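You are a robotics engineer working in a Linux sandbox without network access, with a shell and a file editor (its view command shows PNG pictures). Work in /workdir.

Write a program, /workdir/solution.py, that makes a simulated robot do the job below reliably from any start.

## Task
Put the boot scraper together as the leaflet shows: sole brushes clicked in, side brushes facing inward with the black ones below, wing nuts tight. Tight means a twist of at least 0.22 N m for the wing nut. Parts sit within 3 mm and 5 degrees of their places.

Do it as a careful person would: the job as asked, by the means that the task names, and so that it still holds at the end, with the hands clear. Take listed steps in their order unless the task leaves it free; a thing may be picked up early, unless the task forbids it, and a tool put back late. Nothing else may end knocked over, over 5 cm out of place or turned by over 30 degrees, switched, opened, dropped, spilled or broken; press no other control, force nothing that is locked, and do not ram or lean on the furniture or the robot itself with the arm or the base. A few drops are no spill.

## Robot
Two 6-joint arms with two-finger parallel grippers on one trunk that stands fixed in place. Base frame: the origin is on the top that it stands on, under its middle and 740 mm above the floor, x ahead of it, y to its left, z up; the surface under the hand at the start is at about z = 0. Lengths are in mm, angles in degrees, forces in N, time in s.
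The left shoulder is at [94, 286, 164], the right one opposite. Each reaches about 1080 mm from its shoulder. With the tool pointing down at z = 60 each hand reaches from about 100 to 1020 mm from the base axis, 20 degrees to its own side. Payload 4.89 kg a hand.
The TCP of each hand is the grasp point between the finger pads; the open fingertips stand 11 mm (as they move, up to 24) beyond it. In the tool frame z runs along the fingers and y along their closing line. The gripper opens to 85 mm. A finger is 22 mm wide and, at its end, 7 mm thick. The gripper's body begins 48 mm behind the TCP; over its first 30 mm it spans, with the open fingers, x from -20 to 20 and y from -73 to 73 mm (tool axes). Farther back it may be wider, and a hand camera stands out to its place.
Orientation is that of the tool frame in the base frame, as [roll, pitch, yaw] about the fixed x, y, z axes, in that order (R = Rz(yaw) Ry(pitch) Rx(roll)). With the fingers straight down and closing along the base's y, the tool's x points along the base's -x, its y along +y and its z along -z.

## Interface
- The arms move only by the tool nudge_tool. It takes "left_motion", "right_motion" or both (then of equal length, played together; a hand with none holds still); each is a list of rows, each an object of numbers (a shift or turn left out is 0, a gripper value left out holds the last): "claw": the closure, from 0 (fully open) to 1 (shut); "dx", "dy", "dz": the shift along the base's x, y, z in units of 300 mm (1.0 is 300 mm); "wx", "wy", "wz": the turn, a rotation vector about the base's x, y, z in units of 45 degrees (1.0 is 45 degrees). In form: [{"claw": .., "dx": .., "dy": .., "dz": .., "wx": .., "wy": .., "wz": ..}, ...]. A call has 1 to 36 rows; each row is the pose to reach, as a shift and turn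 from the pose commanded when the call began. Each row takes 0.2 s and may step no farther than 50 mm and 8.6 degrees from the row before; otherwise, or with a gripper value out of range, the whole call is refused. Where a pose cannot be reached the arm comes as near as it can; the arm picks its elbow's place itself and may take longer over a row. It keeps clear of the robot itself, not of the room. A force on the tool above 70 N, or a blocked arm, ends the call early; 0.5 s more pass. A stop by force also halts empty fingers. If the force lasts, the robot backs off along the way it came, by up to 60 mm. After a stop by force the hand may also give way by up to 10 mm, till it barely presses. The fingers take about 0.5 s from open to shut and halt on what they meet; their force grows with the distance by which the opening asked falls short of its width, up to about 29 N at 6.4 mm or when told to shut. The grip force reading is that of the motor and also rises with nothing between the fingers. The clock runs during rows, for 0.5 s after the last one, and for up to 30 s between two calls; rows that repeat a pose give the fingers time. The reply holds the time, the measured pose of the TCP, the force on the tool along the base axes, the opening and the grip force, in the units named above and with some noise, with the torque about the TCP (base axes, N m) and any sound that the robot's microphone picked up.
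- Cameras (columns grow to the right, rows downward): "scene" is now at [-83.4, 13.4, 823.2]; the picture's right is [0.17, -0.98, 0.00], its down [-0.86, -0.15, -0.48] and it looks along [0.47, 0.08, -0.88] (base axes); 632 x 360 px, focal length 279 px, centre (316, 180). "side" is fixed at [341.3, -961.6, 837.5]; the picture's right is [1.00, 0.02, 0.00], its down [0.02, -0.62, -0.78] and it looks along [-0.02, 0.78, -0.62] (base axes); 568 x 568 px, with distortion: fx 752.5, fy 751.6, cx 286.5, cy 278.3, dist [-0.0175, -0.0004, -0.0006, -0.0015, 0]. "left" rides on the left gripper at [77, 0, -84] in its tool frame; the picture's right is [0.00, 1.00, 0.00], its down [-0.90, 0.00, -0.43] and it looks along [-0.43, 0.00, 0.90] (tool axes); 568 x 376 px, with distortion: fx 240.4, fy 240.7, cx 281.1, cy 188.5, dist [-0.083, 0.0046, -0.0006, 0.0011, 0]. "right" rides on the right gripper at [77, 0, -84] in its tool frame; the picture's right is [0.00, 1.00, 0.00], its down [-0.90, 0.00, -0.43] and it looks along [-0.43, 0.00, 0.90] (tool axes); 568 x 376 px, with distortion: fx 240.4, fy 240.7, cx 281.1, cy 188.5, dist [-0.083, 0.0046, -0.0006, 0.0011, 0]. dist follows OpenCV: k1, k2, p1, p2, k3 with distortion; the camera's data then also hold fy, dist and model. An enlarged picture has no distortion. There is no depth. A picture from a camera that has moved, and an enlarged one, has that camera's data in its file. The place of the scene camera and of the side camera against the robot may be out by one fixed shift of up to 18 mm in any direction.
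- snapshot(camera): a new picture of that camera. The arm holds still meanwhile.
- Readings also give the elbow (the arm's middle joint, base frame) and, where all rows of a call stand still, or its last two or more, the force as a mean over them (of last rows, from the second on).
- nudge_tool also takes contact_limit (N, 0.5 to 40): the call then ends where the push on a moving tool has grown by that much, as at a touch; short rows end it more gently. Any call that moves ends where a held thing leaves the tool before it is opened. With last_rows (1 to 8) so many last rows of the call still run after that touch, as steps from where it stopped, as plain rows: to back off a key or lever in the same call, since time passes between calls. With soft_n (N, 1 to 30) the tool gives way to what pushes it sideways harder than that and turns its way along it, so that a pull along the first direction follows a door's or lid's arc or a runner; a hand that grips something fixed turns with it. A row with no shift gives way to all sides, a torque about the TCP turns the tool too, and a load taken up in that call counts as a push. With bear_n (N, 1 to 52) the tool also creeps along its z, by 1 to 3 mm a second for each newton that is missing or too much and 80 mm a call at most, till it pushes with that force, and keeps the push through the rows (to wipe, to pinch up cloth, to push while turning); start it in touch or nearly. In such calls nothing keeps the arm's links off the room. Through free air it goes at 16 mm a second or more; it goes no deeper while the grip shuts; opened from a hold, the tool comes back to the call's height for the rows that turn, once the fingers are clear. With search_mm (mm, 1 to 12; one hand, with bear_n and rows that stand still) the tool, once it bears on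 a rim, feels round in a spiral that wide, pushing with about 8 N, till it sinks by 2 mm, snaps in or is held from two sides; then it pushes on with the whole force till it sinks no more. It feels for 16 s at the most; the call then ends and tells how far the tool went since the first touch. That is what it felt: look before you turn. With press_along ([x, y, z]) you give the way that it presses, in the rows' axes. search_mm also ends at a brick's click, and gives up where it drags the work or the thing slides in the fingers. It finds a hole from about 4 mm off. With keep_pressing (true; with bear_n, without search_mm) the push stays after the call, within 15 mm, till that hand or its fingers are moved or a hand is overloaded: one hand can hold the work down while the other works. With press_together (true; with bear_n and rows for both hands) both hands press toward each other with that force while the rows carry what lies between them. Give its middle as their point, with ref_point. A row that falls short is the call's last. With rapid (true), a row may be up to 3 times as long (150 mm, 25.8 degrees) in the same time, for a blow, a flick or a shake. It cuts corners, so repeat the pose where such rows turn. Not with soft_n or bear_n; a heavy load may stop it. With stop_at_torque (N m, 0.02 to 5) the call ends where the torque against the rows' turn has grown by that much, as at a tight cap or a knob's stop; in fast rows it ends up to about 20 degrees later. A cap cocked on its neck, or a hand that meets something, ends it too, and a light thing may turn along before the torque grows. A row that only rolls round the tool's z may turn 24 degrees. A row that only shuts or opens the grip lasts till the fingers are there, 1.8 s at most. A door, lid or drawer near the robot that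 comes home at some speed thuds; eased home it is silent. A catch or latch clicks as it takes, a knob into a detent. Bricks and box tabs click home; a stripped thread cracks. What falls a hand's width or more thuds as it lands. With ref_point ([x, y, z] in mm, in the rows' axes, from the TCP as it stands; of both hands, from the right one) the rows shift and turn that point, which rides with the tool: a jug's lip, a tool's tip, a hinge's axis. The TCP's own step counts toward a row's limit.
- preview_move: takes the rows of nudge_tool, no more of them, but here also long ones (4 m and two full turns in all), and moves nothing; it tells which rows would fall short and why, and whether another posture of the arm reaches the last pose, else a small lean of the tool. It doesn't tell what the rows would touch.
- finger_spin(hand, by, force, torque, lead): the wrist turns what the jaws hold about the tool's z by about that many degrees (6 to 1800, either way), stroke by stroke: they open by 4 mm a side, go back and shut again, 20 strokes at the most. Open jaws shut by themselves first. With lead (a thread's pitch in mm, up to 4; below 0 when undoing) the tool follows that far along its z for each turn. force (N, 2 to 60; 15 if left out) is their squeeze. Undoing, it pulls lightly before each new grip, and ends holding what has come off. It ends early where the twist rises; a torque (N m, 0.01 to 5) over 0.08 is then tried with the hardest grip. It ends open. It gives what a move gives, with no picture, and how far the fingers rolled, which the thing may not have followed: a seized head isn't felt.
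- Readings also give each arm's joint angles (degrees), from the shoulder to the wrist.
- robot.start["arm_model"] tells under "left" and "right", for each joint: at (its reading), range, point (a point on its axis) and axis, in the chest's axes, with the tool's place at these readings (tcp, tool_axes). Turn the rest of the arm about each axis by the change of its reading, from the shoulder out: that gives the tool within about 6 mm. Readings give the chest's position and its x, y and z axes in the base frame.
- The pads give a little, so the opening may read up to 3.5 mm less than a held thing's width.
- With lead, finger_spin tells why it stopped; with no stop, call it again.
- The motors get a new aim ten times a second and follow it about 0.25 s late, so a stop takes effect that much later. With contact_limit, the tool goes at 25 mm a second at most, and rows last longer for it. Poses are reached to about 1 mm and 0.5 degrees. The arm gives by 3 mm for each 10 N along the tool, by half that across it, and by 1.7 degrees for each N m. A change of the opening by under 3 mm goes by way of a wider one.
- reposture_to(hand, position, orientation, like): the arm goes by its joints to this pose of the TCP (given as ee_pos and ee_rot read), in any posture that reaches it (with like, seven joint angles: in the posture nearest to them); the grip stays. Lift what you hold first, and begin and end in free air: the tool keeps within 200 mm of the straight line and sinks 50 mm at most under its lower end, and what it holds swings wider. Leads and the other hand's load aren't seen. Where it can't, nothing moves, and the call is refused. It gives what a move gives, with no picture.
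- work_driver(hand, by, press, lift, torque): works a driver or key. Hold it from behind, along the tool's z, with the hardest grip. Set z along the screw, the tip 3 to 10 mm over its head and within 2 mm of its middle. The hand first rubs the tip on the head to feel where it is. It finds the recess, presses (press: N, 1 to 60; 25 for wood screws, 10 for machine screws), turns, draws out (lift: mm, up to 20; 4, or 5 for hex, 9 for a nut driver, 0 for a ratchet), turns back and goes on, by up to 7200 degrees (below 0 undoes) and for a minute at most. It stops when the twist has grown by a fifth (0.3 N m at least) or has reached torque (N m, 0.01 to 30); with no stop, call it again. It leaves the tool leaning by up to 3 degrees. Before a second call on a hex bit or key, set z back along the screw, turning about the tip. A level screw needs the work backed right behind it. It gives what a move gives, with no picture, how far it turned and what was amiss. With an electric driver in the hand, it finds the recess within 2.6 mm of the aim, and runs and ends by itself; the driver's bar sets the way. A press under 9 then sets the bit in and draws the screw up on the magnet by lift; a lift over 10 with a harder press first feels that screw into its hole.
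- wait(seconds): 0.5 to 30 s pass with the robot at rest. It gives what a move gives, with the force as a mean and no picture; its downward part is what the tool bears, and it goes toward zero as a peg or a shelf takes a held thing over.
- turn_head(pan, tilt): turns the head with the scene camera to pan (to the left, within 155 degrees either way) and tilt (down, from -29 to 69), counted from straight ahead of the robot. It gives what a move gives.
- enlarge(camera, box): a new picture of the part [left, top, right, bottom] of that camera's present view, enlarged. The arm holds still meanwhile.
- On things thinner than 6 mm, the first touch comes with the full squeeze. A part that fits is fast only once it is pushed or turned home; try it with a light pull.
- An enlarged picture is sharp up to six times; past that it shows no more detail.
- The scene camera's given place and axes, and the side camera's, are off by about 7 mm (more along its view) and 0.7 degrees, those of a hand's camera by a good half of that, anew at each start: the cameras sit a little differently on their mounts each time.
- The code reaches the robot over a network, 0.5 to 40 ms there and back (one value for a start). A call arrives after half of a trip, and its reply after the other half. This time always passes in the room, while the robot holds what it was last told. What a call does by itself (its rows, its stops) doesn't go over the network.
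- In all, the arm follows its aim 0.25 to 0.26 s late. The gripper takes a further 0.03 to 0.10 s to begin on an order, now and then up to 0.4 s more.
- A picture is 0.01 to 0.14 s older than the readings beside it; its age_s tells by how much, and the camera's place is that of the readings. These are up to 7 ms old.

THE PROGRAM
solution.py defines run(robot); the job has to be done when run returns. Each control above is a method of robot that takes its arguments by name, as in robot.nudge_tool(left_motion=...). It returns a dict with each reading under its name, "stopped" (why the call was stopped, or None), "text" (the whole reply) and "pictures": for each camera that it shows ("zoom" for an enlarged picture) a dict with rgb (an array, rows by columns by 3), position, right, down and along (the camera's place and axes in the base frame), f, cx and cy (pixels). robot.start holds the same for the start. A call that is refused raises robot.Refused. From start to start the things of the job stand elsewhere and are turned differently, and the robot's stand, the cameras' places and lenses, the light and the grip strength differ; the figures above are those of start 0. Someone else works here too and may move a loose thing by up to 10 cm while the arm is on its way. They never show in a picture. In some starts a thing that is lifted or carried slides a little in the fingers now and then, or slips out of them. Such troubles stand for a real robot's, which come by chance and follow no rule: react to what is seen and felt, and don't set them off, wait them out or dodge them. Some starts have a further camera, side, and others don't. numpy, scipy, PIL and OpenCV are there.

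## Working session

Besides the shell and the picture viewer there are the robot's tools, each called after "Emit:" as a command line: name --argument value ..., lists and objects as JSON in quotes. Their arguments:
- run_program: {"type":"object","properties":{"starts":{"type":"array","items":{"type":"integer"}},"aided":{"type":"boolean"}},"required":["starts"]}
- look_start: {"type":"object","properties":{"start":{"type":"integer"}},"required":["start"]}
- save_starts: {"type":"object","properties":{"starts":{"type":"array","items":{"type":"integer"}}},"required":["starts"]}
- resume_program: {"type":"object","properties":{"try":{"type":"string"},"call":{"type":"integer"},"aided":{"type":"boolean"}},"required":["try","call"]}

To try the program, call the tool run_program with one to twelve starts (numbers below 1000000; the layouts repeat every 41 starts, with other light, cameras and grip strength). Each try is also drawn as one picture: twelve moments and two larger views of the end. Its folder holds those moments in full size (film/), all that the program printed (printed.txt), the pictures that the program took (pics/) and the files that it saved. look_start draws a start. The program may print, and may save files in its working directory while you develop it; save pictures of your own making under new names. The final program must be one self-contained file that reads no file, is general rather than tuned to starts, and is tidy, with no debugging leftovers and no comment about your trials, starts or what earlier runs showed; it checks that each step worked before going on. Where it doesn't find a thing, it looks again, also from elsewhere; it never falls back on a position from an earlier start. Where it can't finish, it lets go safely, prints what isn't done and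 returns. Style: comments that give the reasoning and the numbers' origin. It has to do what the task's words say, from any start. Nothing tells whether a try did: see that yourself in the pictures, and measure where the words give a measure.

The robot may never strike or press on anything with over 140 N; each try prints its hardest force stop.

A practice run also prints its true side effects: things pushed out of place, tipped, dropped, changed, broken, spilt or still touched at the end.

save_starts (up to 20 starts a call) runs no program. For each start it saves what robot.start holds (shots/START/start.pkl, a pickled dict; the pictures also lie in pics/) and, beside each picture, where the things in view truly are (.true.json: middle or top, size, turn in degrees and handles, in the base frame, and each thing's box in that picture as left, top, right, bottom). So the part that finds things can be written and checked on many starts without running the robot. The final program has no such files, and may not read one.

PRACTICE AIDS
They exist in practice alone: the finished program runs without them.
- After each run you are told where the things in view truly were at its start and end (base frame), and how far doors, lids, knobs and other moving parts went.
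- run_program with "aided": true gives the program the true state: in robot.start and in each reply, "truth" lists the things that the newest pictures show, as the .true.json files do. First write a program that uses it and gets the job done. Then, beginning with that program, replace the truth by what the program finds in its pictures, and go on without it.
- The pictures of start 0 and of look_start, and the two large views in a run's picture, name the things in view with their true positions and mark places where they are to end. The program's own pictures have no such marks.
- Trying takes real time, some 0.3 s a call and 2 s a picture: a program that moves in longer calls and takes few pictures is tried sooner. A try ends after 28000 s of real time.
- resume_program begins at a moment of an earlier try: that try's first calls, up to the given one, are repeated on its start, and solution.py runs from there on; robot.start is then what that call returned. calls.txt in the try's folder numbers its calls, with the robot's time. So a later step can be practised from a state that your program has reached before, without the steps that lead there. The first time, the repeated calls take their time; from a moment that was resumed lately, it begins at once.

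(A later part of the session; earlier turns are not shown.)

```bash
cd /workdir; cat src/p5_things.py src/p90_look.py
```

```text
# ---------------------------------------------------------------- the kit

@dataclass(frozen=True, eq=False)
class Kind:
    """Sizes as measured on the parts; the fingers always close across the width."""
    name: str
    length: float
    width: float
    height: float
    opening: float  # of the fingers on their way down
    tips: float  # height of the fingertips over the part's underside in the grip
    tipped_from: "Kind" = None

    @property
    def standing(self):
        return self.tipped_from or self


# The tips keep above the fences (6 high), the bar's slots (20) and the sole brushes beside
# the black side brushes (8); sleeves and nuts are held low, where they stay upright best.
SOLE = Kind("sole brush", 130, 36, 36, 52, 5.0)
BAR = Kind("scraper bar", 130, 12, 42, 30, 17.5)
SLEEVE = Kind("sleeve", 18, 18, 28, 36, 4.0)
BLACK = Kind("black side brush", 156, 53, 26, 66, 11.0)
YELLOW = Kind("yellow side brush", 156, 53, 26, 66, 11.0)
NUT = Kind("wing nut", 39, 17, 21, 34, 3.0)
KIT = {SOLE: 2, BAR: 1, SLEEVE: 4, BLACK: 2, YELLOW: 2, NUT: 4}
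# A part that has fallen may lie tipped over about its length, with its top to the left; for a side
# brush that means standing on its back. Upside down, a part stands on its bristles or its wings.
# On its way up again the bar stands on end, its top edge ahead.
LYING = {kind: replace(kind, width=kind.height, height=kind.width, opening=kind.height + 16,
                       tips=2.0 if kind is BAR else kind.tips, tipped_from=kind) for kind in KIT}
UPSIDE_DOWN = {shape.standing: replace(shape, tipped_from=shape.standing)
               for shape in (SOLE, NUT, LYING[BLACK], LYING[YELLOW])}
BAR_ON_END = Kind(BAR.name, BAR.height, BAR.width, BAR.length, BAR.opening, 110.0, BAR)

# In the frame of the base: x along its long side, y away from the end with the bar's slots.
PLATE_SIZE, PLATE_TOP, STUD_TOP = (244, 200), 13.0, 100.4
STUDS = np.array([[-95, -35], [-95, 65], [95, -35], [95, 65]], float)


@dataclass
class Thing:
    """A part or the base. yaw runs along its length; a side brush's bristles point left of it."""
    kind: Kind
    xy: np.ndarray
    yaw: float
    z: float = 0.0  # of its underside
    score: float = 0.0
    astray: bool = False  # it may lie tipped over, or on the scraper

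    def points(self, local):
        """Points given in the thing's own frame, in the robot's."""
        return np.r_[self.xy, self.z] + np.asarray(local, float) @ about_z(self.yaw).T

    def corners(self, spare=0.0):
        return np.maximum(box_corners(self.box(), spare), [-np.inf, -np.inf, self.z])

    def spine(self):
        """Points along its middle, such that balls of its half width round them make up its shape."""
        count = int(np.ceil(self.kind.length / self.kind.width))
        half = max(self.kind.length - self.kind.width, 0) / 2
        return self.points([[x, 0, self.kind.height / 2] for x in np.linspace(-half, half, count)])

    def box(self, width=None):
        return box(self.xy, self.yaw, self.kind.length, width or self.kind.width, self.z + self.kind.height)


BASE = Kind("base", *PLATE_SIZE, PLATE_TOP, 0, 0)


def stud_tops(base):
    return base.points(np.c_[STUDS, np.full(4, STUD_TOP)])


@dataclass(frozen=True)
class Place:
    """Where a part belongs, in the frame of the base."""
    kind: Kind
    xy: tuple
    z: float
    yaws: tuple

    def on(self, base, yaw=None):
        yaw = self.yaws[0] if yaw is None else yaw
        return Thing(self.kind, base.points([*self.xy, 0])[:2], base.yaw + yaw, base.z + self.z)

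    def holds(self, part, base):
        """Whether a part is seen about here, if not quite home."""
        turn = np.abs(wrap(base.yaw + np.array(self.yaws) - part.yaw)).min()
        return part.kind is self.kind and norm(self.on(base).xy - part.xy) < 7 and turn < 8 and part.z < self.z + 25


ANY_YAW = tuple(range(0, 360, 15))
# The leaflet's steps. Each layer on the studs starts at the top of the one below.
STEPS = [[Place(SOLE, (x, 21), 13, (90, 270)) for x in (-31, 31)],
         [Place(BAR, (0, -81), 13, (0, 180))],
         [Place(SLEEVE, tuple(stud), 13, ANY_YAW) for stud in STUDS],
         [Place(BLACK, (side * 81.5, 15), 41, (side * 90,)) for side in (-1, 1)],
         [Place(YELLOW, (side * 81.5, 15), 67, (side * 90,)) for side in (-1, 1)],
         [Place(NUT, tuple(stud), 93, ANY_YAW) for stud in STUDS]]


class Room:
    """All that the arms have to keep clear of, as boxes."""

    def __init__(self):
        self.corner = None  # of the table; walls rise right behind its far and its left edge
        self.fixtures = []
        self.clutter = []
        self.base = None
        self.filled = []  # the places that hold their part
        self.loose = []
        self.foreign = {}  # for each material, the places where other things showed it from the start
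        self.heard = ""  # since the sole brushes were last known to be clicked in
        self.searches = 0
        self.fumbles = 0  # grips in a row that have failed
        self.let_downs = []  # things that were not what or where they seemed
        self.faults = []  # what is wrong with parts that are fitted

    def missing(self, kind):
        return KIT[kind] - sum(place.kind is kind for place in self.filled)

    def exchange(self, part, *others):
        self.loose = [other for other in self.loose if other is not part] + list(others)

    def empty_places(self):
        return [place for place in itertools.chain(*STEPS) if place not in self.filled]

    def furniture(self):
        far, left = self.corner + 10
        walls = [box((far + 500, 0), 0, 1000, 5000, 5000), box((0, left + 500), 0, 5000, 1000, 5000)]
        # The head's pole leans back from a foot under the robot's middle.
        mast = [box((0, 0), 0, 110, 110, 135), box((-70, 0), 180, 240, 44, 950, wedge=True)]
        return walls + mast + self.fixtures

    def scraper(self, studs=STUDS):
        if self.base is None:
            return []
        shapes = [((0, 0), *PLATE_SIZE, PLATE_TOP)]
        for side in (-1, 1):  # the bar's slots, and the fences round the sole brushes
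            shapes += [((side * 61, -81), 22, 24, 33), ((side * 31, 21), 44, 138, 19)]
        shapes += [(stud, 9, 9, STUD_TOP) for stud in studs]
        boxes = [box(self.base.points([*xy, 0]), self.base.yaw, *size) for xy, *size in shapes]
        for place in self.filled:  # a nut may point any way
            boxes.append(place.on(self.base).box(NUT.length if place.kind is NUT else None))
        return boxes

    def boxes(self, without=None):
        return self.furniture() + self.scraper() + self.clutter + [
            part.box() for part in self.loose if part is not without]


# ---------------------------------------------------------------- looking round

# Points to look down at, as x and the distance from the table's left edge; together they cover
# all of the table that the arms sweep over. Each look takes in a circle of this radius.
STATIONS = [(520, 170), (520, 430), (225, 430), (225, 170), (225, 690), (520, 690), (520, 950), (225, 950)]
LOOK_RADIUS = 235.0


def look_down(hands, xy):
    """A wide and an enlarged picture of the table round a point, or none if no hand gets there."""
    target = np.r_[xy, 20.0]
    left_first = xy[1] > hands[0].room.corner[1] - 560
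    for hand in hands if left_first else hands[::-1]:
        found = hand.viewpoint(target, 400, 300)
        if found is not None and hand.route(hand.aim, found[0]):
            hand.travel(found[0])
            return [hand.snapshot(), hand.zoom(target + on_table(ring(190, 18)))]
    return []


def looks(hands, points):
    """Looks down at one point after the other, and yields each point with its pictures."""
    for xy in points:
        pictures = look_down(hands, xy)
        if pictures:
            yield xy, pictures


def stations(room, shift=(0, 0)):
    return [np.add((x, room.corner[1] - beside), shift) for x, beside in STATIONS]


def map_table(room, views):
    """Takes the table's corner and the easels from the views, and returns the table's plan."""
    pictures = [picture for _, pair in views for picture in pair]
    room.corner = table_corner(pictures)
    plan = Plan(pictures, (90, room.corner[1] - 1400), room.corner - 8, 0, 3.0)
    room.fixtures = easels(plan)
    return plan


def find_base(room, views, reach=LOOK_RADIUS):
    """The base as the first view shows it that surely does, else as the best one does, or None."""
    found = []
    for xy, pictures in views:
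        found += find(BASE, pictures, xy, reach, room.furniture())
        if any(base.score > SURE_MATCH[BASE] for base in found):
            break
    if not found:
        return None
    base = max(found, key=lambda base: base.score)
    before = room.base or base
    return replace(base, yaw=before.yaw + wrap(base.yaw - before.yaw, 180))


def glance_at_base(hand):
    base = hand.room.base
    return find_base(hand.room, [(base.xy, [hand.snapshot()])], 130) or base


def note_parts(room, xy, pictures, lost=None):
    """Brings the list of loose parts up to date with a view. One of the kind lost may lie anyhow."""
    seen = [trust(room, part) for kind in KIT
            for part in find(kind, pictures, xy, LOOK_RADIUS, room.furniture() + room.scraper())]
    if lost is not None:
        known = [part.xy for part in sure_parts(room)]
        seen = [replace(part, astray=part.kind is lost and not near(part.xy, known, 14)) for part in seen]
        strays = find_astray(room, lost, pictures[:1], xy, LOOK_RADIUS)
        seen += [replace(part, score=0.9 * part.score) for part in strays]  # one view tells less than several
    for part in room.loose:  # one that ought to show and does not gives way to the next that is found
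        if norm(part.xy - xy) < 150 and pictures[0].shows(part.corners()).all():
            part.score *= 1 if near(part.xy, [other.xy for other in seen], 12) else 0.6
    room.loose = sort_out(seen + room.loose, room.missing)
    for part in sure_parts(room):  # it may have been taken for clutter before
        room.clutter = [shape for shape in room.clutter if box_distance(on_table(part.xy), [shape]) > 0]


def stud_views(hand):
    """Takes the hand to four poses of unlike yaw, lean and height over the base."""
    base = hand.room.base
    for yaw, lean, z in ((-100, 0, 200), (-30, 25, 200), (30, -10, 260), (100, 13, 190)):
        # So far from the base's middle the hand has the studs' tops in the middle of its view.
        aside = CAMERA_AT[0] - (z - CAMERA_AT[2] - STUD_TOP) * np.tan(np.radians(SIGHT - lean))
        changes = np.array(list(itertools.product((0, -20, 20), (0, 50, 100), (0, 60), range(0, 360, 60))))
        poses = hand.arm.unwound([make_pose(base.xy + aside * heading(yaw + turn) + shift * heading(way),
                                            z + higher, yaw + turn, lean) for turn, shift, higher, way in changes])
        best = hand.first_clear(poses, np.abs(changes[:, :3]).sum(1))
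        if best is not None and hand.route(hand.aim, poses[best]):
            hand.travel(poses[best])
            yield


def studs_in_view(hand, pose, base):
    """The indices of the studs whose tops are bare and show from a pose."""
    view = hand.view(pose)
    if hand.grip is not None:
        view.hide(hand.grip.part(pose).corners(3))
    for part in hand.room.loose:
        if part.z + part.kind.height > STUD_TOP - 10:
            view.hide(part.corners(3))
    capped = [place.xy for place in hand.room.filled if place.kind is NUT]
    return [index for index, top in enumerate(stud_tops(base))
            if tuple(STUDS[index]) not in capped and view.shows(top + on_table(ring(6))).all()]


def sight_studs(hand, base, reach):
    return [sighting for index in studs_in_view(hand, hand.pose, base)
            for sighting in sight_stud(hand.zoom([stud_tops(base)[index]]), base, index, reach)]


def calibrate(hands):
    """Finds from the studs how the cameras sit and which way round the base lies. Tells if all fits."""
    room, ways = hands[0].room, {0: [], 180: []}
    for hand in hands[::-1]:
        hand.camera.mount = np.zeros(6)
        for _ in stud_views(hand):
            # The base as this very view shows it tells best where the studs are in the pictures.
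            room.base = glance_at_base(hand)
            # The studs stand 15 mm off the plate's middle, so they show only for the right way round.
            for turn in ways:
                if len(ways[turn]) + 3 > len(ways[180 - turn]):
                    ways[turn] += sight_studs(hand, replace(room.base, yaw=room.base.yaw + turn), 12)
    turn, sightings = max(ways.items(), key=lambda way: len(way[1]))
    if len(sightings) < 12:
        return False
    room.base = fit_base(replace(room.base, yaw=room.base.yaw + turn), sightings, [hand.camera for hand in hands])
    fitting = [sighting.picture.camera for sighting in sightings if norm(sighting.miss(room.base)) < 0.6]
    return len(fitting) > 0.8 * len(sightings) and all(fitting.count(hand.camera) >= 7 for hand in hands)


def survey(hands):
    room = hands[0].room
    first = [hand.picture_from(hand.robot.start["pictures"][hand.side]) for hand in hands]
    for picture in first:
        learn_table_tint(picture)
    room.corner = table_corner(first)
    for shift in ((0, 0), (40, -50), (-40, 50)):
        views = list(looks(hands, stations(room, shift)))
        map_table(room, views)
        room.base = find_base(room, views)
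        if room.base and (calibrate(hands) or calibrate(hands)):
            break
    else:
        raise Trouble("the base and its studs were not found")
    plan = map_table(room, views)  # once more, now that the cameras are known
    for view in views:
        note_parts(room, *view)
    elsewhere = plan.seen & (box_distance(on_table(plan.xy), room.boxes()) > 25)
    room.foreign = {material: plan.xy[elsewhere & (share > 0.7)] for material, share in surfaces(plan).items()}
    room.clutter = clutter(plan, room.boxes())


def go_to_view(hands, target, distance, slant=(0, 0)):
    """Takes a hand to where its camera has that view of a point. Returns the hand, or None."""
    views = [(*view, hand) for hand in hands if (view := hand.viewpoint(target, distance, slant=slant))]
    for pose, _, hand in sorted(views, key=lambda view: view[1] + 8 * view[2].parked):
        if hand.route(hand.aim, pose):
            hand.travel(pose)
            return hand
    return None


def look_round(hands, kind, xy, reach):
    """Parts of a kind near a point, however they lie, as they show from above and from three sides."""
    room, pictures = hands[0].room, []
    on_scraper = box_distance(on_table(xy), room.scraper()) < reach
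    target = np.r_[xy, 40.0 if on_scraper else 15.0]
    for slant in [(0, 0), *ring(24, 3)]:
        if hand := go_to_view(hands, target, 210 + reach, slant):
            pictures.append(hand.zoom(target + on_table(ring(reach + kind.length / 2 + 25))))
    found = find_astray(room, kind, pictures, xy, reach, range(0, 103 if on_scraper else 43, 6)) if pictures else []
    return [part for part in found if part.score > 0.55 * SURE_MATCH[part.kind]]


def search(hands, kind, around=None):
    """Looks until all loose parts of a kind are known: round a point, on the scraper, and then everywhere."""
    room = hands[0].room

    def all_known():
        parts = [part for part in room.loose if part.kind.standing is kind]
        return sum(part.score > 0.7 * SURE_MATCH[part.kind] for part in parts) >= room.missing(kind)

    for xy, reach in ((around, 120), (room.base.xy, 170)):
        if xy is not None:
            room.loose = sort_out(look_round(hands, kind, xy, reach) + room.loose, room.missing)
            if all_known():
                return
    room.searches += 1
    for view in looks(hands, stations(room, 50 * heading(110 * room.searches))):
        note_parts(room, *view, kind)
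        if all_known():
            return


def look_closely(hands, part):
    """How a part that has gone astray lies. It is astray no more if it stands on the table."""
    room, seen = hands[0].room, part
    for _ in range(3):
        before, found = seen, look_round(hands, part.kind.standing, seen.xy, 45)
        if not found:
            break
        seen = found[0]
        if norm(seen.xy - before.xy) < 30:
            # A nut on its wing tips looks upright, except in the look from close by that it has failed.
            if seen.kind is NUT and not seen.z and near(seen.xy, [other.xy for other in room.let_downs], 6):
                seen = replace(seen, kind=UPSIDE_DOWN[NUT])
            stands = not seen.z and not seen.kind.tipped_from and seen.score >= 0.9 * SURE_MATCH[seen.kind]
            return replace(seen, astray=not stands)
    raise PartMissing(f"the {part.kind.name} is not where it seemed to be", part)


def look_at_end(hands, bar):
    """The bar as it stands on end. Only from here does it show which of its edges is the top one."""
    top = bar.points(bar.kind.height * UP)
    if hand := go_to_view(hands, top, 170):
        picture = hand.zoom(top + on_table(ring(40)))
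        fits = [measure(picture, replace(bar, yaw=bar.yaw + turn), END_OUTLINE, 8, 8) for turn in (0, 180)]
        seen = max(fits, key=lambda fit: fit.score)
        if seen.score > 0.4:
            return replace(seen, score=1.0)
    raise PartLost("the scraper bar has not stayed standing on end", bar)


def stud_lookout(hand, over, tried):
    """A pose near the one over the base from which the studs show, above all those under that one."""
    base = hand.room.base
    poses = over + np.pad(grid(spread(75, 7), spread(75, 7)), ((0, 0), (0, 4)))
    poses = [pose for pose in poses[hand.room_left(poses) >= min(MARGIN, hand.room_left(over)[0])]
             if all(stride(pose - other) > 30 for other in tried)]
    worth = np.where(norm(stud_tops(base)[:, :2] - over[:2]) < 60, 150, 30)
    return min(poses, key=lambda pose: stride(pose - over) - worth[studs_in_view(hand, pose, base)].sum(), default=over)


def base_by_studs(hand, guess, reach, point):
    """The base as its studs show it, within reach of a guess, or None. Studs near a point count most."""
    sightings = [replace(sighting, weight=100 / (60 + norm(stud_tops(guess)[sighting.index, :2] - point)))
                 for sighting in sight_studs(hand, guess, reach)]
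    least = np.clip(len(studs_in_view(hand, hand.pose, guess)), 1, 2)  # two check each other
    for count in range(len(sightings), least - 1, -1):
        for some in itertools.combinations(sightings, count):
            base = fit_base(guess, some)
            if max(norm(sighting.miss(base)) for sighting in some) < 0.8:
                return base
    return None


def locate_base(hand, over):
    """Measures the base anew from about a pose over it; it is loose, and pressing on it can shift it."""
    room, tried = hand.room, []
    for reach in (4, 8, 12):
        tried.append(stud_lookout(hand, over, tried))
        hand.travel(tried[-1])
        base = (base_by_studs(hand, room.base, reach, over[:2])
                or base_by_studs(hand, glance_at_base(hand), 12, over[:2]))
        if base:
            room.base = base
            return
    raise BaseLost("the studs are not where they were")


def inspect(hand, part):
    """A part measured from close by. Its yaw stays near the old one if it looks the same both ways."""
    kind, room = part.kind, hand.room
    period, seen = PATTERNS[kind][1], part
    for _ in range(3):  # a part far off the picture's middle may reach beyond its border
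        before, picture = seen, hand.zoom(seen.corners(24))
        found = find(kind, [picture], seen.xy, 14, room.furniture())
        if not found:
            break
        seen = replace(found[0], yaw=part.yaw + (wrap(found[0].yaw - part.yaw, period) if period else 0))
        if norm(seen.xy - before.xy) < 12:
            fitted = measure(picture, seen, OUTLINES[kind], (12, 4) if kind in (BLACK, YELLOW) else 4, TURN_REACH[kind])
            if fitted.score < LEAST_FIT[kind]:
                break
            aslant = abs(hand.pose[3:5] @ heading(part.yaw)) > 4  # then a sole's bristles hide one of its edges
            return replace(seen if kind is SOLE and aslant else fitted, score=1.0)
    raise PartMissing(f"the {kind.name} is not where it was", part)
```

```bash
cd /workdir; cat dev/tail_log.py dev/drop_hooks.py dev/ed.py dev/tr.sh dev/build.sh dev/util.py; cat dev/t45.py
```

```text
import pickle, time, traceback
np.set_printoptions(precision=1,suppress=True,linewidth=200)
OUT=open('log.txt','w',buffering=1); CALLS=open('all.txt','w',buffering=1)
NAMES={'sole brush':SOLE,'scraper bar':BAR,'spacer sleeve':SLEEVE,'stiff side brush':BLACK,'soft side brush':YELLOW,'wing nut':NUT,'scraper base':BASE}
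G=dict(n=0,t=0,truth=[],pics=[],tag='',real=time.time())
_print=print
def print(*a):
    if 'trying again' not in a[0]: _print(*a)
def say(*a):
    s='%4d %5.0f '%(G['n'],G['t'])+' '.join(('%.2f'%x if isinstance(x,(float,np.floating)) else str(x)) for x in a); _print(s,file=OUT); _print(s,file=CALLS)
class Spy:
    def __init__(s,robot): s.r=robot; s.start=robot.start; s.Refused=robot.Refused
    def __getattr__(s,n):
        def f(**k):
            r=getattr(s.r,n)(**k); G['n']+=1; G['t']=r.get('time_s',G['t'])
            if n in('snapshot','enlarge'): G['truth']=r.get('truth',[])
            if n=='nudge_tool':
                side='left' if 'left_motion' in k else 'right'; rows=k[side+'_motion']
                heard=[l for l in r['text'].splitlines() if l.startswith('heard')]
                _print('   %d %.1f %s r%d'%(G['n'],G['t'],side[0],len(rows)),{a:b for a,b in k.items() if 'motion' not in a} or '',r[side+'_ee_pos'],r[side+'_ee_rot'],'F',r[side+'_wrist_force'],'M',r[side+'_moment'],'w',r[side+'_gripper_width'],(r['stopped'] or '')[:110],heard or '',file=CALLS)
                if heard or (r['stopped'] and not re.search('torque grew|as much as was asked',r['stopped'])): say('   !',heard,r['stopped'])
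                if 'search_mm' in k: say('   search:',[l for l in r['text'].splitlines() if not re.match('(left|right|time|chest|head)',l)])
            return r
        return f
import re
def true(kind,xy):
    c=[t for t in G['truth'] if NAMES.get(t['name']) is kind.standing]
    if not c: return None
    t=min(c,key=lambda t:norm(np.array(t['centre'])-xy))
    return np.array(t['centre'],float),t['yaw']-(90 if kind.standing in (SOLE,BLACK,YELLOW) else 0),t.get('tilt',0)
def off(thing,yaw):
    t=true(thing.kind,thing.points([0,0,thing.kind.height/2]))
    if t is None: return ''
    return 'true-est %s dz %.1f yaw %.1f tilt %s'%((t[0][:2]-thing.xy)@about_z(yaw)[:2,:2],t[0][2]-thing.z-(50 if thing.kind is BASE else thing.kind.height/2),0 if thing.kind is SLEEVE else wrap(t[1]-thing.yaw,180),t[2])
def pack(p,hand,tag,**k):
    return dict(tag=tag,n=G['n'],side=hand.side,pose=hand.pose,width=hand.width,img=cv2.imencode('.jpg',p.rgb,[cv2.IMWRITE_JPEG_QUALITY,97,cv2.IMWRITE_JPEG_SAMPLING_FACTOR,cv2.IMWRITE_JPEG_SAMPLING_FACTOR_444])[1],hidden=np.packbits(p.hidden),
      place=p.given_place,axes=p.given_axes,focal=p.focal,centre=p.centre,dist=p.distortion,mount=hand.camera.mount,tint=hand.camera.table_tint,truth=G['truth'],**k)
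def nm(k): return ('E.' if k is BAR_ON_END else 'U.' if k in UPSIDE_DOWN.values() else 'L.' if k.tipped_from else '')+k.name
def flat(t): return None if t is None else (nm(t.kind),t.xy,t.yaw,t.z)
def brief(p): return '%s%s (%.0f %.0f z%.0f y%.0f) %.2f'%('*'*p.astray,nm(p.kind)[:8],*p.xy,p.z,p.yaw,p.score)
def _pic(name):
    old=getattr(Hand,name)
    def new(self,*a):
        p=old(self,*a); G['pics'].append(pack(p,self,G['tag'],how=name,base=flat(self.room.base),held=flat(self.grip and self.grip.part(self.pose)),arg=G.get('arg'),filled=len(self.room.filled))); return p
    setattr(Hand,name,new)
_pic('zoom'); _pic('snapshot')
def hook(name,before=None,after=None):
    old=globals()[name]
    def new(*a,**k):
        tag=G['tag']; G['tag']=name
        if before: before(*a,**k)
        try: r=old(*a,**k)
        except Trouble as e:
            if not getattr(e,'said',0): say('TROUBLE in',name,':',e); e.said=1
            raise
        finally: G['tag']=tag
        if after: after(r,*a,**k)
        return r
    globals()[name]=new
hook('calibrate',after=lambda r,h:say('calibrate',r,h[0].room.base.xy,h[0].room.base.yaw,h[0].room.base.z,off(h[0].room.base,0)))
hook('survey',after=lambda r,h:say('survey',h[0].room.corner,len(h[0].room.clutter),[(p.kind.name[:4],*np.round(p.xy).astype(int).tolist(),round(float(p.score),2)) for p in h[0].room.loose if p.score<SURE_MATCH[p.kind]],len(h[0].room.loose)))
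hook('look_down',before=lambda h,xy:G.update(arg=xy))
hook('search',before=lambda h,k,n=None:say('search',k.name,n),after=lambda r,h,k,n=None:say('  known',[brief(p) for p in h[0].room.loose if p.kind.standing is k]))
hook('locate_base',before=lambda h,o:G.update(b=h.room.base),after=lambda r,h,o:say('  base',h.room.base.xy-G['b'].xy,h.room.base.yaw-G['b'].yaw,off(h.room.base,0)))
hook('inspect',before=lambda h,p,**k:G.update(arg=flat(p)),after=lambda r,h,p,**k:say('  inspect',r.xy-p.xy,r.yaw-p.yaw,off(r,h.pose[5])))
hook('seen_in_hand',after=lambda r,h:say('  in hand',np.array2string(r,precision=2),'w',h.width,off(h.grip.part(h.pose),h.pose[5])))
hook('pick_up',before=lambda g,p:say('PICK',g.hand.side,brief(p),'local',g.local,'open',g.opening,'cost',g.cost))
hook('put_down',after=lambda r,h,p=None:say('PUT',brief(h.room.loose[-1])))
hook('pull_base',before=lambda h:say('PULL',h[0].room.base.xy),after=lambda r,h:say('  pulled',h[0].room.base.xy))
G['states']=[]
def state(H):
    r=H[0].room
    return dict(n=G['n'],corner=r.corner,fixtures=r.fixtures,clutter=list(r.clutter),base=flat(r.base),loose=[flat(p)+(p.score,p.astray) for p in r.loose],foreign=r.foreign,filled=[[i for i,q in enumerate(itertools.chain(*STEPS)) if q==p][0] for p in r.filled],
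        hands=[dict(pose=h.pose,aim=h.aim,shunned=list(h.shunned),grip=h.grip and (h.grip.kind.name,h.grip.local,h.grip.opening,h.grip.width)) for h in H])
class Enough(Exception): pass
def count(*a):
    G['troubles']=G.get('troubles',0)+1
    if a: G['states'].append(state(a[0]))
    if G['troubles']>LIMIT: raise Enough()
hook('line_up'); hook('recover',before=count); hook('advance',before=lambda *a: G['t']>MAXT and (G.update(troubles=99),count()))
hook('slide_in',after=lambda r,h,home:say('  slide',r,h.pose[2]-home[2],'calls',G['n']-G['n0'],'xy',(h.pose-home)[:2]@about_z(home[5])[:2,:2]),before=lambda *a:G.update(n0=G['n']))
hook('thread_on',after=lambda r,h:say('  thread',r,h.pose[2],'calls',G['n']-G['n0']),before=lambda *a:G.update(n0=G['n']))
LIMIT=12; MAXT=1900
hook('click_in',after=lambda r,h:say('  click',r,h.grip.part(h.pose).z-13))
hook('start_nut',after=lambda r,h:say('  start nut',r,h.grip.part(h.pose).z))
hook('tighten',after=lambda r,h,f:say('  tight',(f[2]-h.pose[2])/.625,h.moment[2]))
hook('look_closely',before=lambda h,p:(G.update(arg=flat(p)),say('CLOSE',brief(p))),after=None)
hook('look_at_end',before=lambda h,p:(G.update(arg=flat(p)),say('END?',brief(p))),after=lambda r,h,p:say('  on end',brief(r),r.xy-p.xy,off(r,r.yaw),true(r.kind,np.r_[r.xy,65])))
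hook('press_home',after=lambda r,h,p:r and say('PRESSED',brief(p)))
hook('look_round',before=lambda h,k,xy,reach:G.update(arg=np.r_[xy,reach,list(KIT).index(k)],rounds=G.get('rounds',[])+[state(h)]),after=lambda r,h,k,xy,reach:say('  round',xy,reach,[brief(p)+' '+off(p,p.yaw) for p in r[:2]]))
hook('shove',after=lambda r,h,p:say('SHOVE',r,brief(p)))
hook('press_on',after=lambda r,h,p:say('  press',r,p.kind.name,p.xy))
hook('fit',after=lambda r,h,p,y:say('FITTED',p.kind.name,p.xy))
_run=run
def run(robot):
    try: _run(Spy(robot))
    except Enough: say('ENOUGH'); _print('dev limit')
    except BaseException:
        say(traceback.format_exc()); raise
    finally:
        say('END cpu',time.process_time(),'real',time.time()-G['real'],'pics',len(G['pics'])); pickle.dump(G['pics'],open('data.pkl','wb')); pickle.dump(G['states'],open('states.pkl','wb')); pickle.dump(G.get('rounds',[]),open('rounds.pkl','wb'))

LIMIT=45; MAXT=1750; SEED=3
DONE=set()
def mode_of(hand):
    if 'rng' not in G:
        G['rng']=rng=np.random.default_rng(SEED+int(abs(hand.first_pose[:3]).sum()*10+abs(hand.other.first_pose[:3]).sum()*10))
        M={SOLE:'NABBC',BAR:'NNABBC',SLEEVE:'NNABBC',BLACK:'NNNBBC',YELLOW:'NNNBBC',NUT:'NNABBBC'}
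        G['modes']={(k,i+1):str(rng.choice(list(M[k]))) for k in KIT for i in range(KIT[k])}
    key=hand.grip.kind,hand.room.missing(hand.grip.kind)
    return G['modes'].pop(key,None)
def let_fall(hand,why):
    grip=hand.grip; hand.grip=None
    say('DROP',why,grip.kind.name,hand.pose)
    hand.hold(3,hand.width+8); hand.hold(3,0); hand.grip=grip
    hand.check_grip()
_line_up=line_up
def line_up(hand,place,yaw):
    mode=mode_of(hand); k=place.kind
    if mode=='A':
        for t in (35,-35,25,-25):
            p=hand.aim+np.r_[0,0,0,t*heading(hand.aim[5]),0]
            if hand.room_left(np.linspace(hand.aim,p,8)).min()>10: break
        else: p=hand.aim
        back=hand.aim; hand.line(p); 
        try: let_fall(hand,'A')
        finally: hand.line(back)
    if mode=='B':
        over=at_height(hand.grip.pose(place.on(hand.room.base,yaw)),TRAVEL_Z)
        for i in range(20):
            p=over+np.r_[G['rng'].normal(0,40,2),0,0,0,G['rng'].normal(0,15)]
            if hand.room_left(p)[0]>MARGIN: break
        else: p=over
        hand.travel(p); let_fall(hand,'B')
    home=_line_up(hand,place,yaw)
    if mode=='C':
        hand.line(hand.aim+lift(G['rng'].uniform(5,40)),step=8); let_fall(hand,'C')
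    return home
def tighten(hand,first):
    hand.hold(1,50)
import re,os
os.chdir('/workdir/src')
def sub(f,a,b,n=1):
    s=open(f).read(); assert s.count(a)>=1,(f,a); open(f,'w').write(s.replace(a,b,n))
def func(f,name,new):
    s=open(f).read()
    m=re.search(r'^def %s\(.*?\n(?=\n\n\S|\n*\Z)'%name,s,re.S|re.M); assert m,name
    open(f,'w').write(s[:m.start()]+new.lstrip('\n')+s[m.end():])
#!/bin/bash
# tr.sh RUN [from] [to]: the log without routine lines
awk -v a=${2:-0} -v b=${3:-99999} '$1>=a && $1<=b' /workdir/runs/$1/log.txt | grep -v -E "  base \[|  in hand|  inspect|  click True|  slide True|  thread True|  start nut True|  tight|heard: snap|calibrate|local .* cost .*xx" | sed -E 's/ +/ /g; s/ local .*open/ o/; s/TROUBLE in/T/; s/true-est/t-e/; s/A force.*//' | awk '!/PICK/ || /\*/ || 1' | cut -c1-${W:-150}
#!/bin/bash
# usage: build.sh [tail.py]
cd /workdir/src; cat p[0-9]*.py > /workdir/dev/main.py
cp /workdir/dev/main.py /workdir/solution.py
if [ -n "$1" ]; then cat /workdir/dev/$1 >> /workdir/solution.py; fi
import numpy as np, cv2, pickle, json, glob, os
from scipy.spatial.transform import Rotation as Rot
def project(pic,P):
    P=np.atleast_2d(P)-pic['position']
    z=P@pic['along']; x=P@pic['right']/z; y=P@pic['down']/z
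    bad=z<=0
    if 'dist' in pic and pic['dist'] is not None:
        k1,k2,p1,p2,k3=pic['dist']; r2=x*x+y*y; g=1+k1*r2+k2*r2*r2; bad|=r2>3.5
        x,y=x*g+2*p1*x*y+p2*(r2+2*x*x), y*g+p1*(r2+2*y*y)+2*p2*x*y
    o=np.c_[pic['f']*x+pic['cx'],pic.get('fy',pic['f'])*y+pic['cy']]; o[bad]=-1e4
    return o
def rays(pic,uv):
    uv=np.atleast_2d(np.array(uv,float))
    K=np.array([[pic['f'],0,pic['cx']],[0,pic.get('fy',pic['f']),pic['cy']],[0,0,1]])
    n=cv2.undistortPointsIter(uv[:,None],K,np.array(pic.get('dist',np.zeros(5)),float),None,None,(3,40,1e-9))[:,0]
    return n[:,:1]*pic['right']+n[:,1:]*pic['down']+pic['along']
def onplane(pic,uv,z):
    d=rays(pic,uv); return pic['position']+d*((z-pic['position'][2])/d[:,2:])
def ortho(pic,x0,x1,y0,y1,res,z=0):
    xs=np.arange(x1,x0,-res); ys=np.arange(y1,y0,-res)
    X,Y=np.meshgrid(xs,ys,indexing='ij')
    uv=project(pic,np.c_[X.ravel(),Y.ravel(),np.full(X.size,z)]).reshape(*X.shape,2).astype(np.float32)
    return cv2.remap(pic['rgb'],uv[...,0],uv[...,1],cv2.INTER_LINEAR)
def loadpic(path):
    d=json.load(open(path[:-4]+'.json'))
    d={k:(np.array(v,float) if isinstance(v,list) else v) for k,v in d.items()}
    d['rgb']=cv2.imread(path)[:,:,::-1].copy(); return d
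def start(s): return pickle.load(open(f'/workdir/shots/{s if int(s)<102 else int(s)%41}/start.pkl','rb'))
def truth(s):
    T={}
    for f in glob.glob(f'/workdir/shots/{s}/pics/*.true.json'):
        for t in json.load(open(f))['things']: T[(t['name'],tuple(t['centre']))]=t
    return list(T.values())
def grid(ims,n,size=None):
    if size: ims=[cv2.resize(i,size,interpolation=cv2.INTER_AREA) for i in ims]
    ims=[np.dstack([i]*3) if i.ndim==2 else i for i in ims]
    while len(ims)%n: ims.append(np.zeros_like(ims[0]))
    return np.vstack([np.hstack(ims[i:i+n]) for i in range(0,len(ims),n)])
def save(name,im): cv2.imwrite('/workdir/v/'+name+'.png',im[:,:,::-1] if im.ndim==3 else im)
def unpack(d,cams):
    import main as M
    p=M.Picture.__new__(M.Picture)
    p.rgb=cv2.imdecode(d['img'],1); p.camera=cams[d['side']]
    p.given_place,p.given_axes,p.focal,p.centre,p.distortion=d['place'],d['axes'],d['focal'],d['centre'],d['dist']
    p.hidden=np.unpackbits(d['hidden'])[:p.rgb.shape[0]*p.rgb.shape[1]].reshape(p.rgb.shape[:2])*255
    p.meta=d; return p
NAMES={'sole brush':'SOLE','scraper bar':'BAR','spacer sleeve':'SLEEVE','stiff side brush':'BLACK','soft side brush':'YELLOW','wing nut':'NUT','scraper base':'BASE'}
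def thing_of(t):
    import main as M
    k=getattr(M,NAMES[t['name']])
    return M.Thing(k,np.array(t['centre'][:2],float),t['yaw']-(90 if k in (M.SOLE,M.BLACK,M.YELLOW) else 0),t['foot_top_z'][0])
def load(path):
    import main as M
    D=pickle.load(open(path,'rb')); cams={'left':M.Camera(),'right':M.Camera()}
    P=[unpack(d,cams) for d in D['pics']]
    for p in P:
        if p.meta['tag']=='first': M.learn_table_tint(p)
    things=[]
    for t in D['truth']:
        t=thing_of(t)
        if not any(o.kind is t.kind and np.linalg.norm(o.xy-t.xy)<10 for o in things): things.append(t)
    return P,things,cams
def world(s):
    import main as M
    d=pickle.load(open('/workdir/dev/rooms.pkl','rb'))[s]; room=M.Room(); room.corner,room.fixtures,room.clutter=d['corner'],d['fixtures'],d['clutter']
    K={k.name:k for k in list(M.KIT)+[M.BASE]}; T=[M.Thing(K[n],xy,yaw) for n,xy,yaw in d['things']]
    room.base=[t for t in T if t.kind is M.BASE][0]; room.loose=[t for t in T if t.kind is not M.BASE]
    class R: pass
    R.start=start(s); R.start.setdefault('text','')
    L,Rr=M.Hand(R,'left',room),M.Hand(R,'right',room); L.other,Rr.other=Rr,L
    return room,(L,Rr)
def run_pics(run):
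    import main as M
    K=kinds(); out=[]
    for d in pickle.load(open(f'/workdir/runs/{run}/data.pkl','rb')):
        cam=M.Camera(); cam.mount=d['mount']; cam.table_tint=d['tint']; p=unpack(d,{d['side']:cam})
        for key in('base','held','arg'):
            v=d.get(key); setattr(p,key,M.Thing(K[v[0]],v[1],v[2],v[3]) if isinstance(v,tuple) else v)
        p.tag,p.n,p.pose=d['tag'],d['n'],d['pose']; out.append(p)
    return out
def drawn(p,thing=None,outline=None,text=''):
    import main as M
    im=p.rgb.copy(); im[p.hidden>0]=im[p.hidden>0]*.7+[0,0,40]
    if thing is not None:
        for u in p.project(thing.points((outline or M.OUTLINES[thing.kind]).edges[:,:3])): cv2.circle(im,tuple(np.round(u).astype(int)),1,(255,0,0),-1)
    cv2.putText(im,'%d %s'%(p.n,text),(5,20),0,.7,(255,255,0),2); return im
def replay_room(run,s):
    import main as M
    P=run_pics(run); room,H=world(s); L=[p for p in P if p.tag=='look_down'][:16]
    last={p.meta['side']:p.camera.mount for p in P}
    for p in L: p.camera.mount=last[p.meta['side']]
    views=[(L[i].arg,L[i:i+2]) for i in range(0,len(L),2)]
    room.base=[p for p in P if p.tag=='inspect'][0].base; room.loose=[]; room.clutter=[]
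    plan=M.map_table(room,views)
    for v in views: M.note_parts(room,*v)
    room.clutter=M.clutter(plan,room.boxes())
    return room,H
def restore(run,i,s,name='states'):
    import main as M, itertools
    d=pickle.load(open(f'/workdir/runs/{run}/{name}.pkl','rb'))[i]
    K=kinds()
    room=M.Room(); room.corner,room.fixtures,room.clutter=d['corner'],d['fixtures'],d['clutter']
    T=lambda v:M.Thing(K[v[0]],*v[1:])
    room.base=T(d['base']); room.loose=[T(v) for v in d['loose']]; A=list(itertools.chain(*M.STEPS)); room.filled=[A[i] for i in d['filled']]; room.foreign=d.get('foreign',room.foreign)
    if not isinstance(room.foreign,dict): room.foreign=foreign_of(run,room)
    class R: pass
    R.start=start(s); R.start.setdefault('text','')
    L,Rr=M.Hand(R,'left',room),M.Hand(R,'right',room); L.other,Rr.other=Rr,L
    for h,v in zip((L,Rr),d['hands']): h.pose,h.aim,h.shunned=v['pose'],v['aim'],v['shunned']
    return room,(L,Rr),d

def kinds():
    import main as M
    K={k.name:k for k in list(M.KIT)+[M.BASE]}; K.update({'L.'+k.name:k for k in M.LYING.values()}); K.update({'U.'+k.name:k for k in M.UPSIDE_DOWN.values()}); K['E.scraper bar']=M.BAR_ON_END; return K

_F={}
def foreign_of(run,room):
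    import main as M
    if run not in _F:
        P=run_pics(run); L=[p for p in P if p.tag=='look_down'][:16]; last={p.meta['side']:p.camera.mount for p in P}
        for p in L: p.camera.mount=last[p.meta['side']]
        plan=M.Plan(L,(90,room.corner[1]-1400),room.corner-8,0,3.0)
        e=plan.seen&(M.box_distance(M.on_table(plan.xy),[thing_of(t).box() for p in L for t in p.meta['truth'] if t['name'] in NAMES])>25)
        _F[run]={k:plan.xy[e&(v>.7)] for k,v in M.surfaces(plan).items()}
    return _F[run]
from util import *; import main as M, itertools, time
np.set_printoptions(precision=1,suppress=True,linewidth=200)
room,H=world(1); room.base=M.replace(room.base,xy=np.array([297.,238.5]))
room.loose=[p for p in room.loose if p.kind is not M.SOLE and M.norm(p.xy-[316,104])>20]
for p in (M.Thing(M.LYING[M.SOLE],np.array([171.,459]),285,0,.9,True),M.Thing(M.LYING[M.SLEEVE],np.array([130.,470]),20,0,.9,True),M.Thing(M.NUT,np.array([100.,460]),20,0,.9,True),M.Thing(M.BLACK,np.array([140.,440]),100,0,.9,True)):
    t=time.time(); g=M.easiest_grip(H,p); print(p.kind.name,g and (g.local,g.cost),time.time()-t)
    t=time.time()
    for s in itertools.islice(M.shoves(H,p),1):
        g=M.easiest_grip(H,s[3]); print('  ',s[0].side,s[1],s[2],s[3].xy,g.cost)
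    print('  ',time.time()-t)
```

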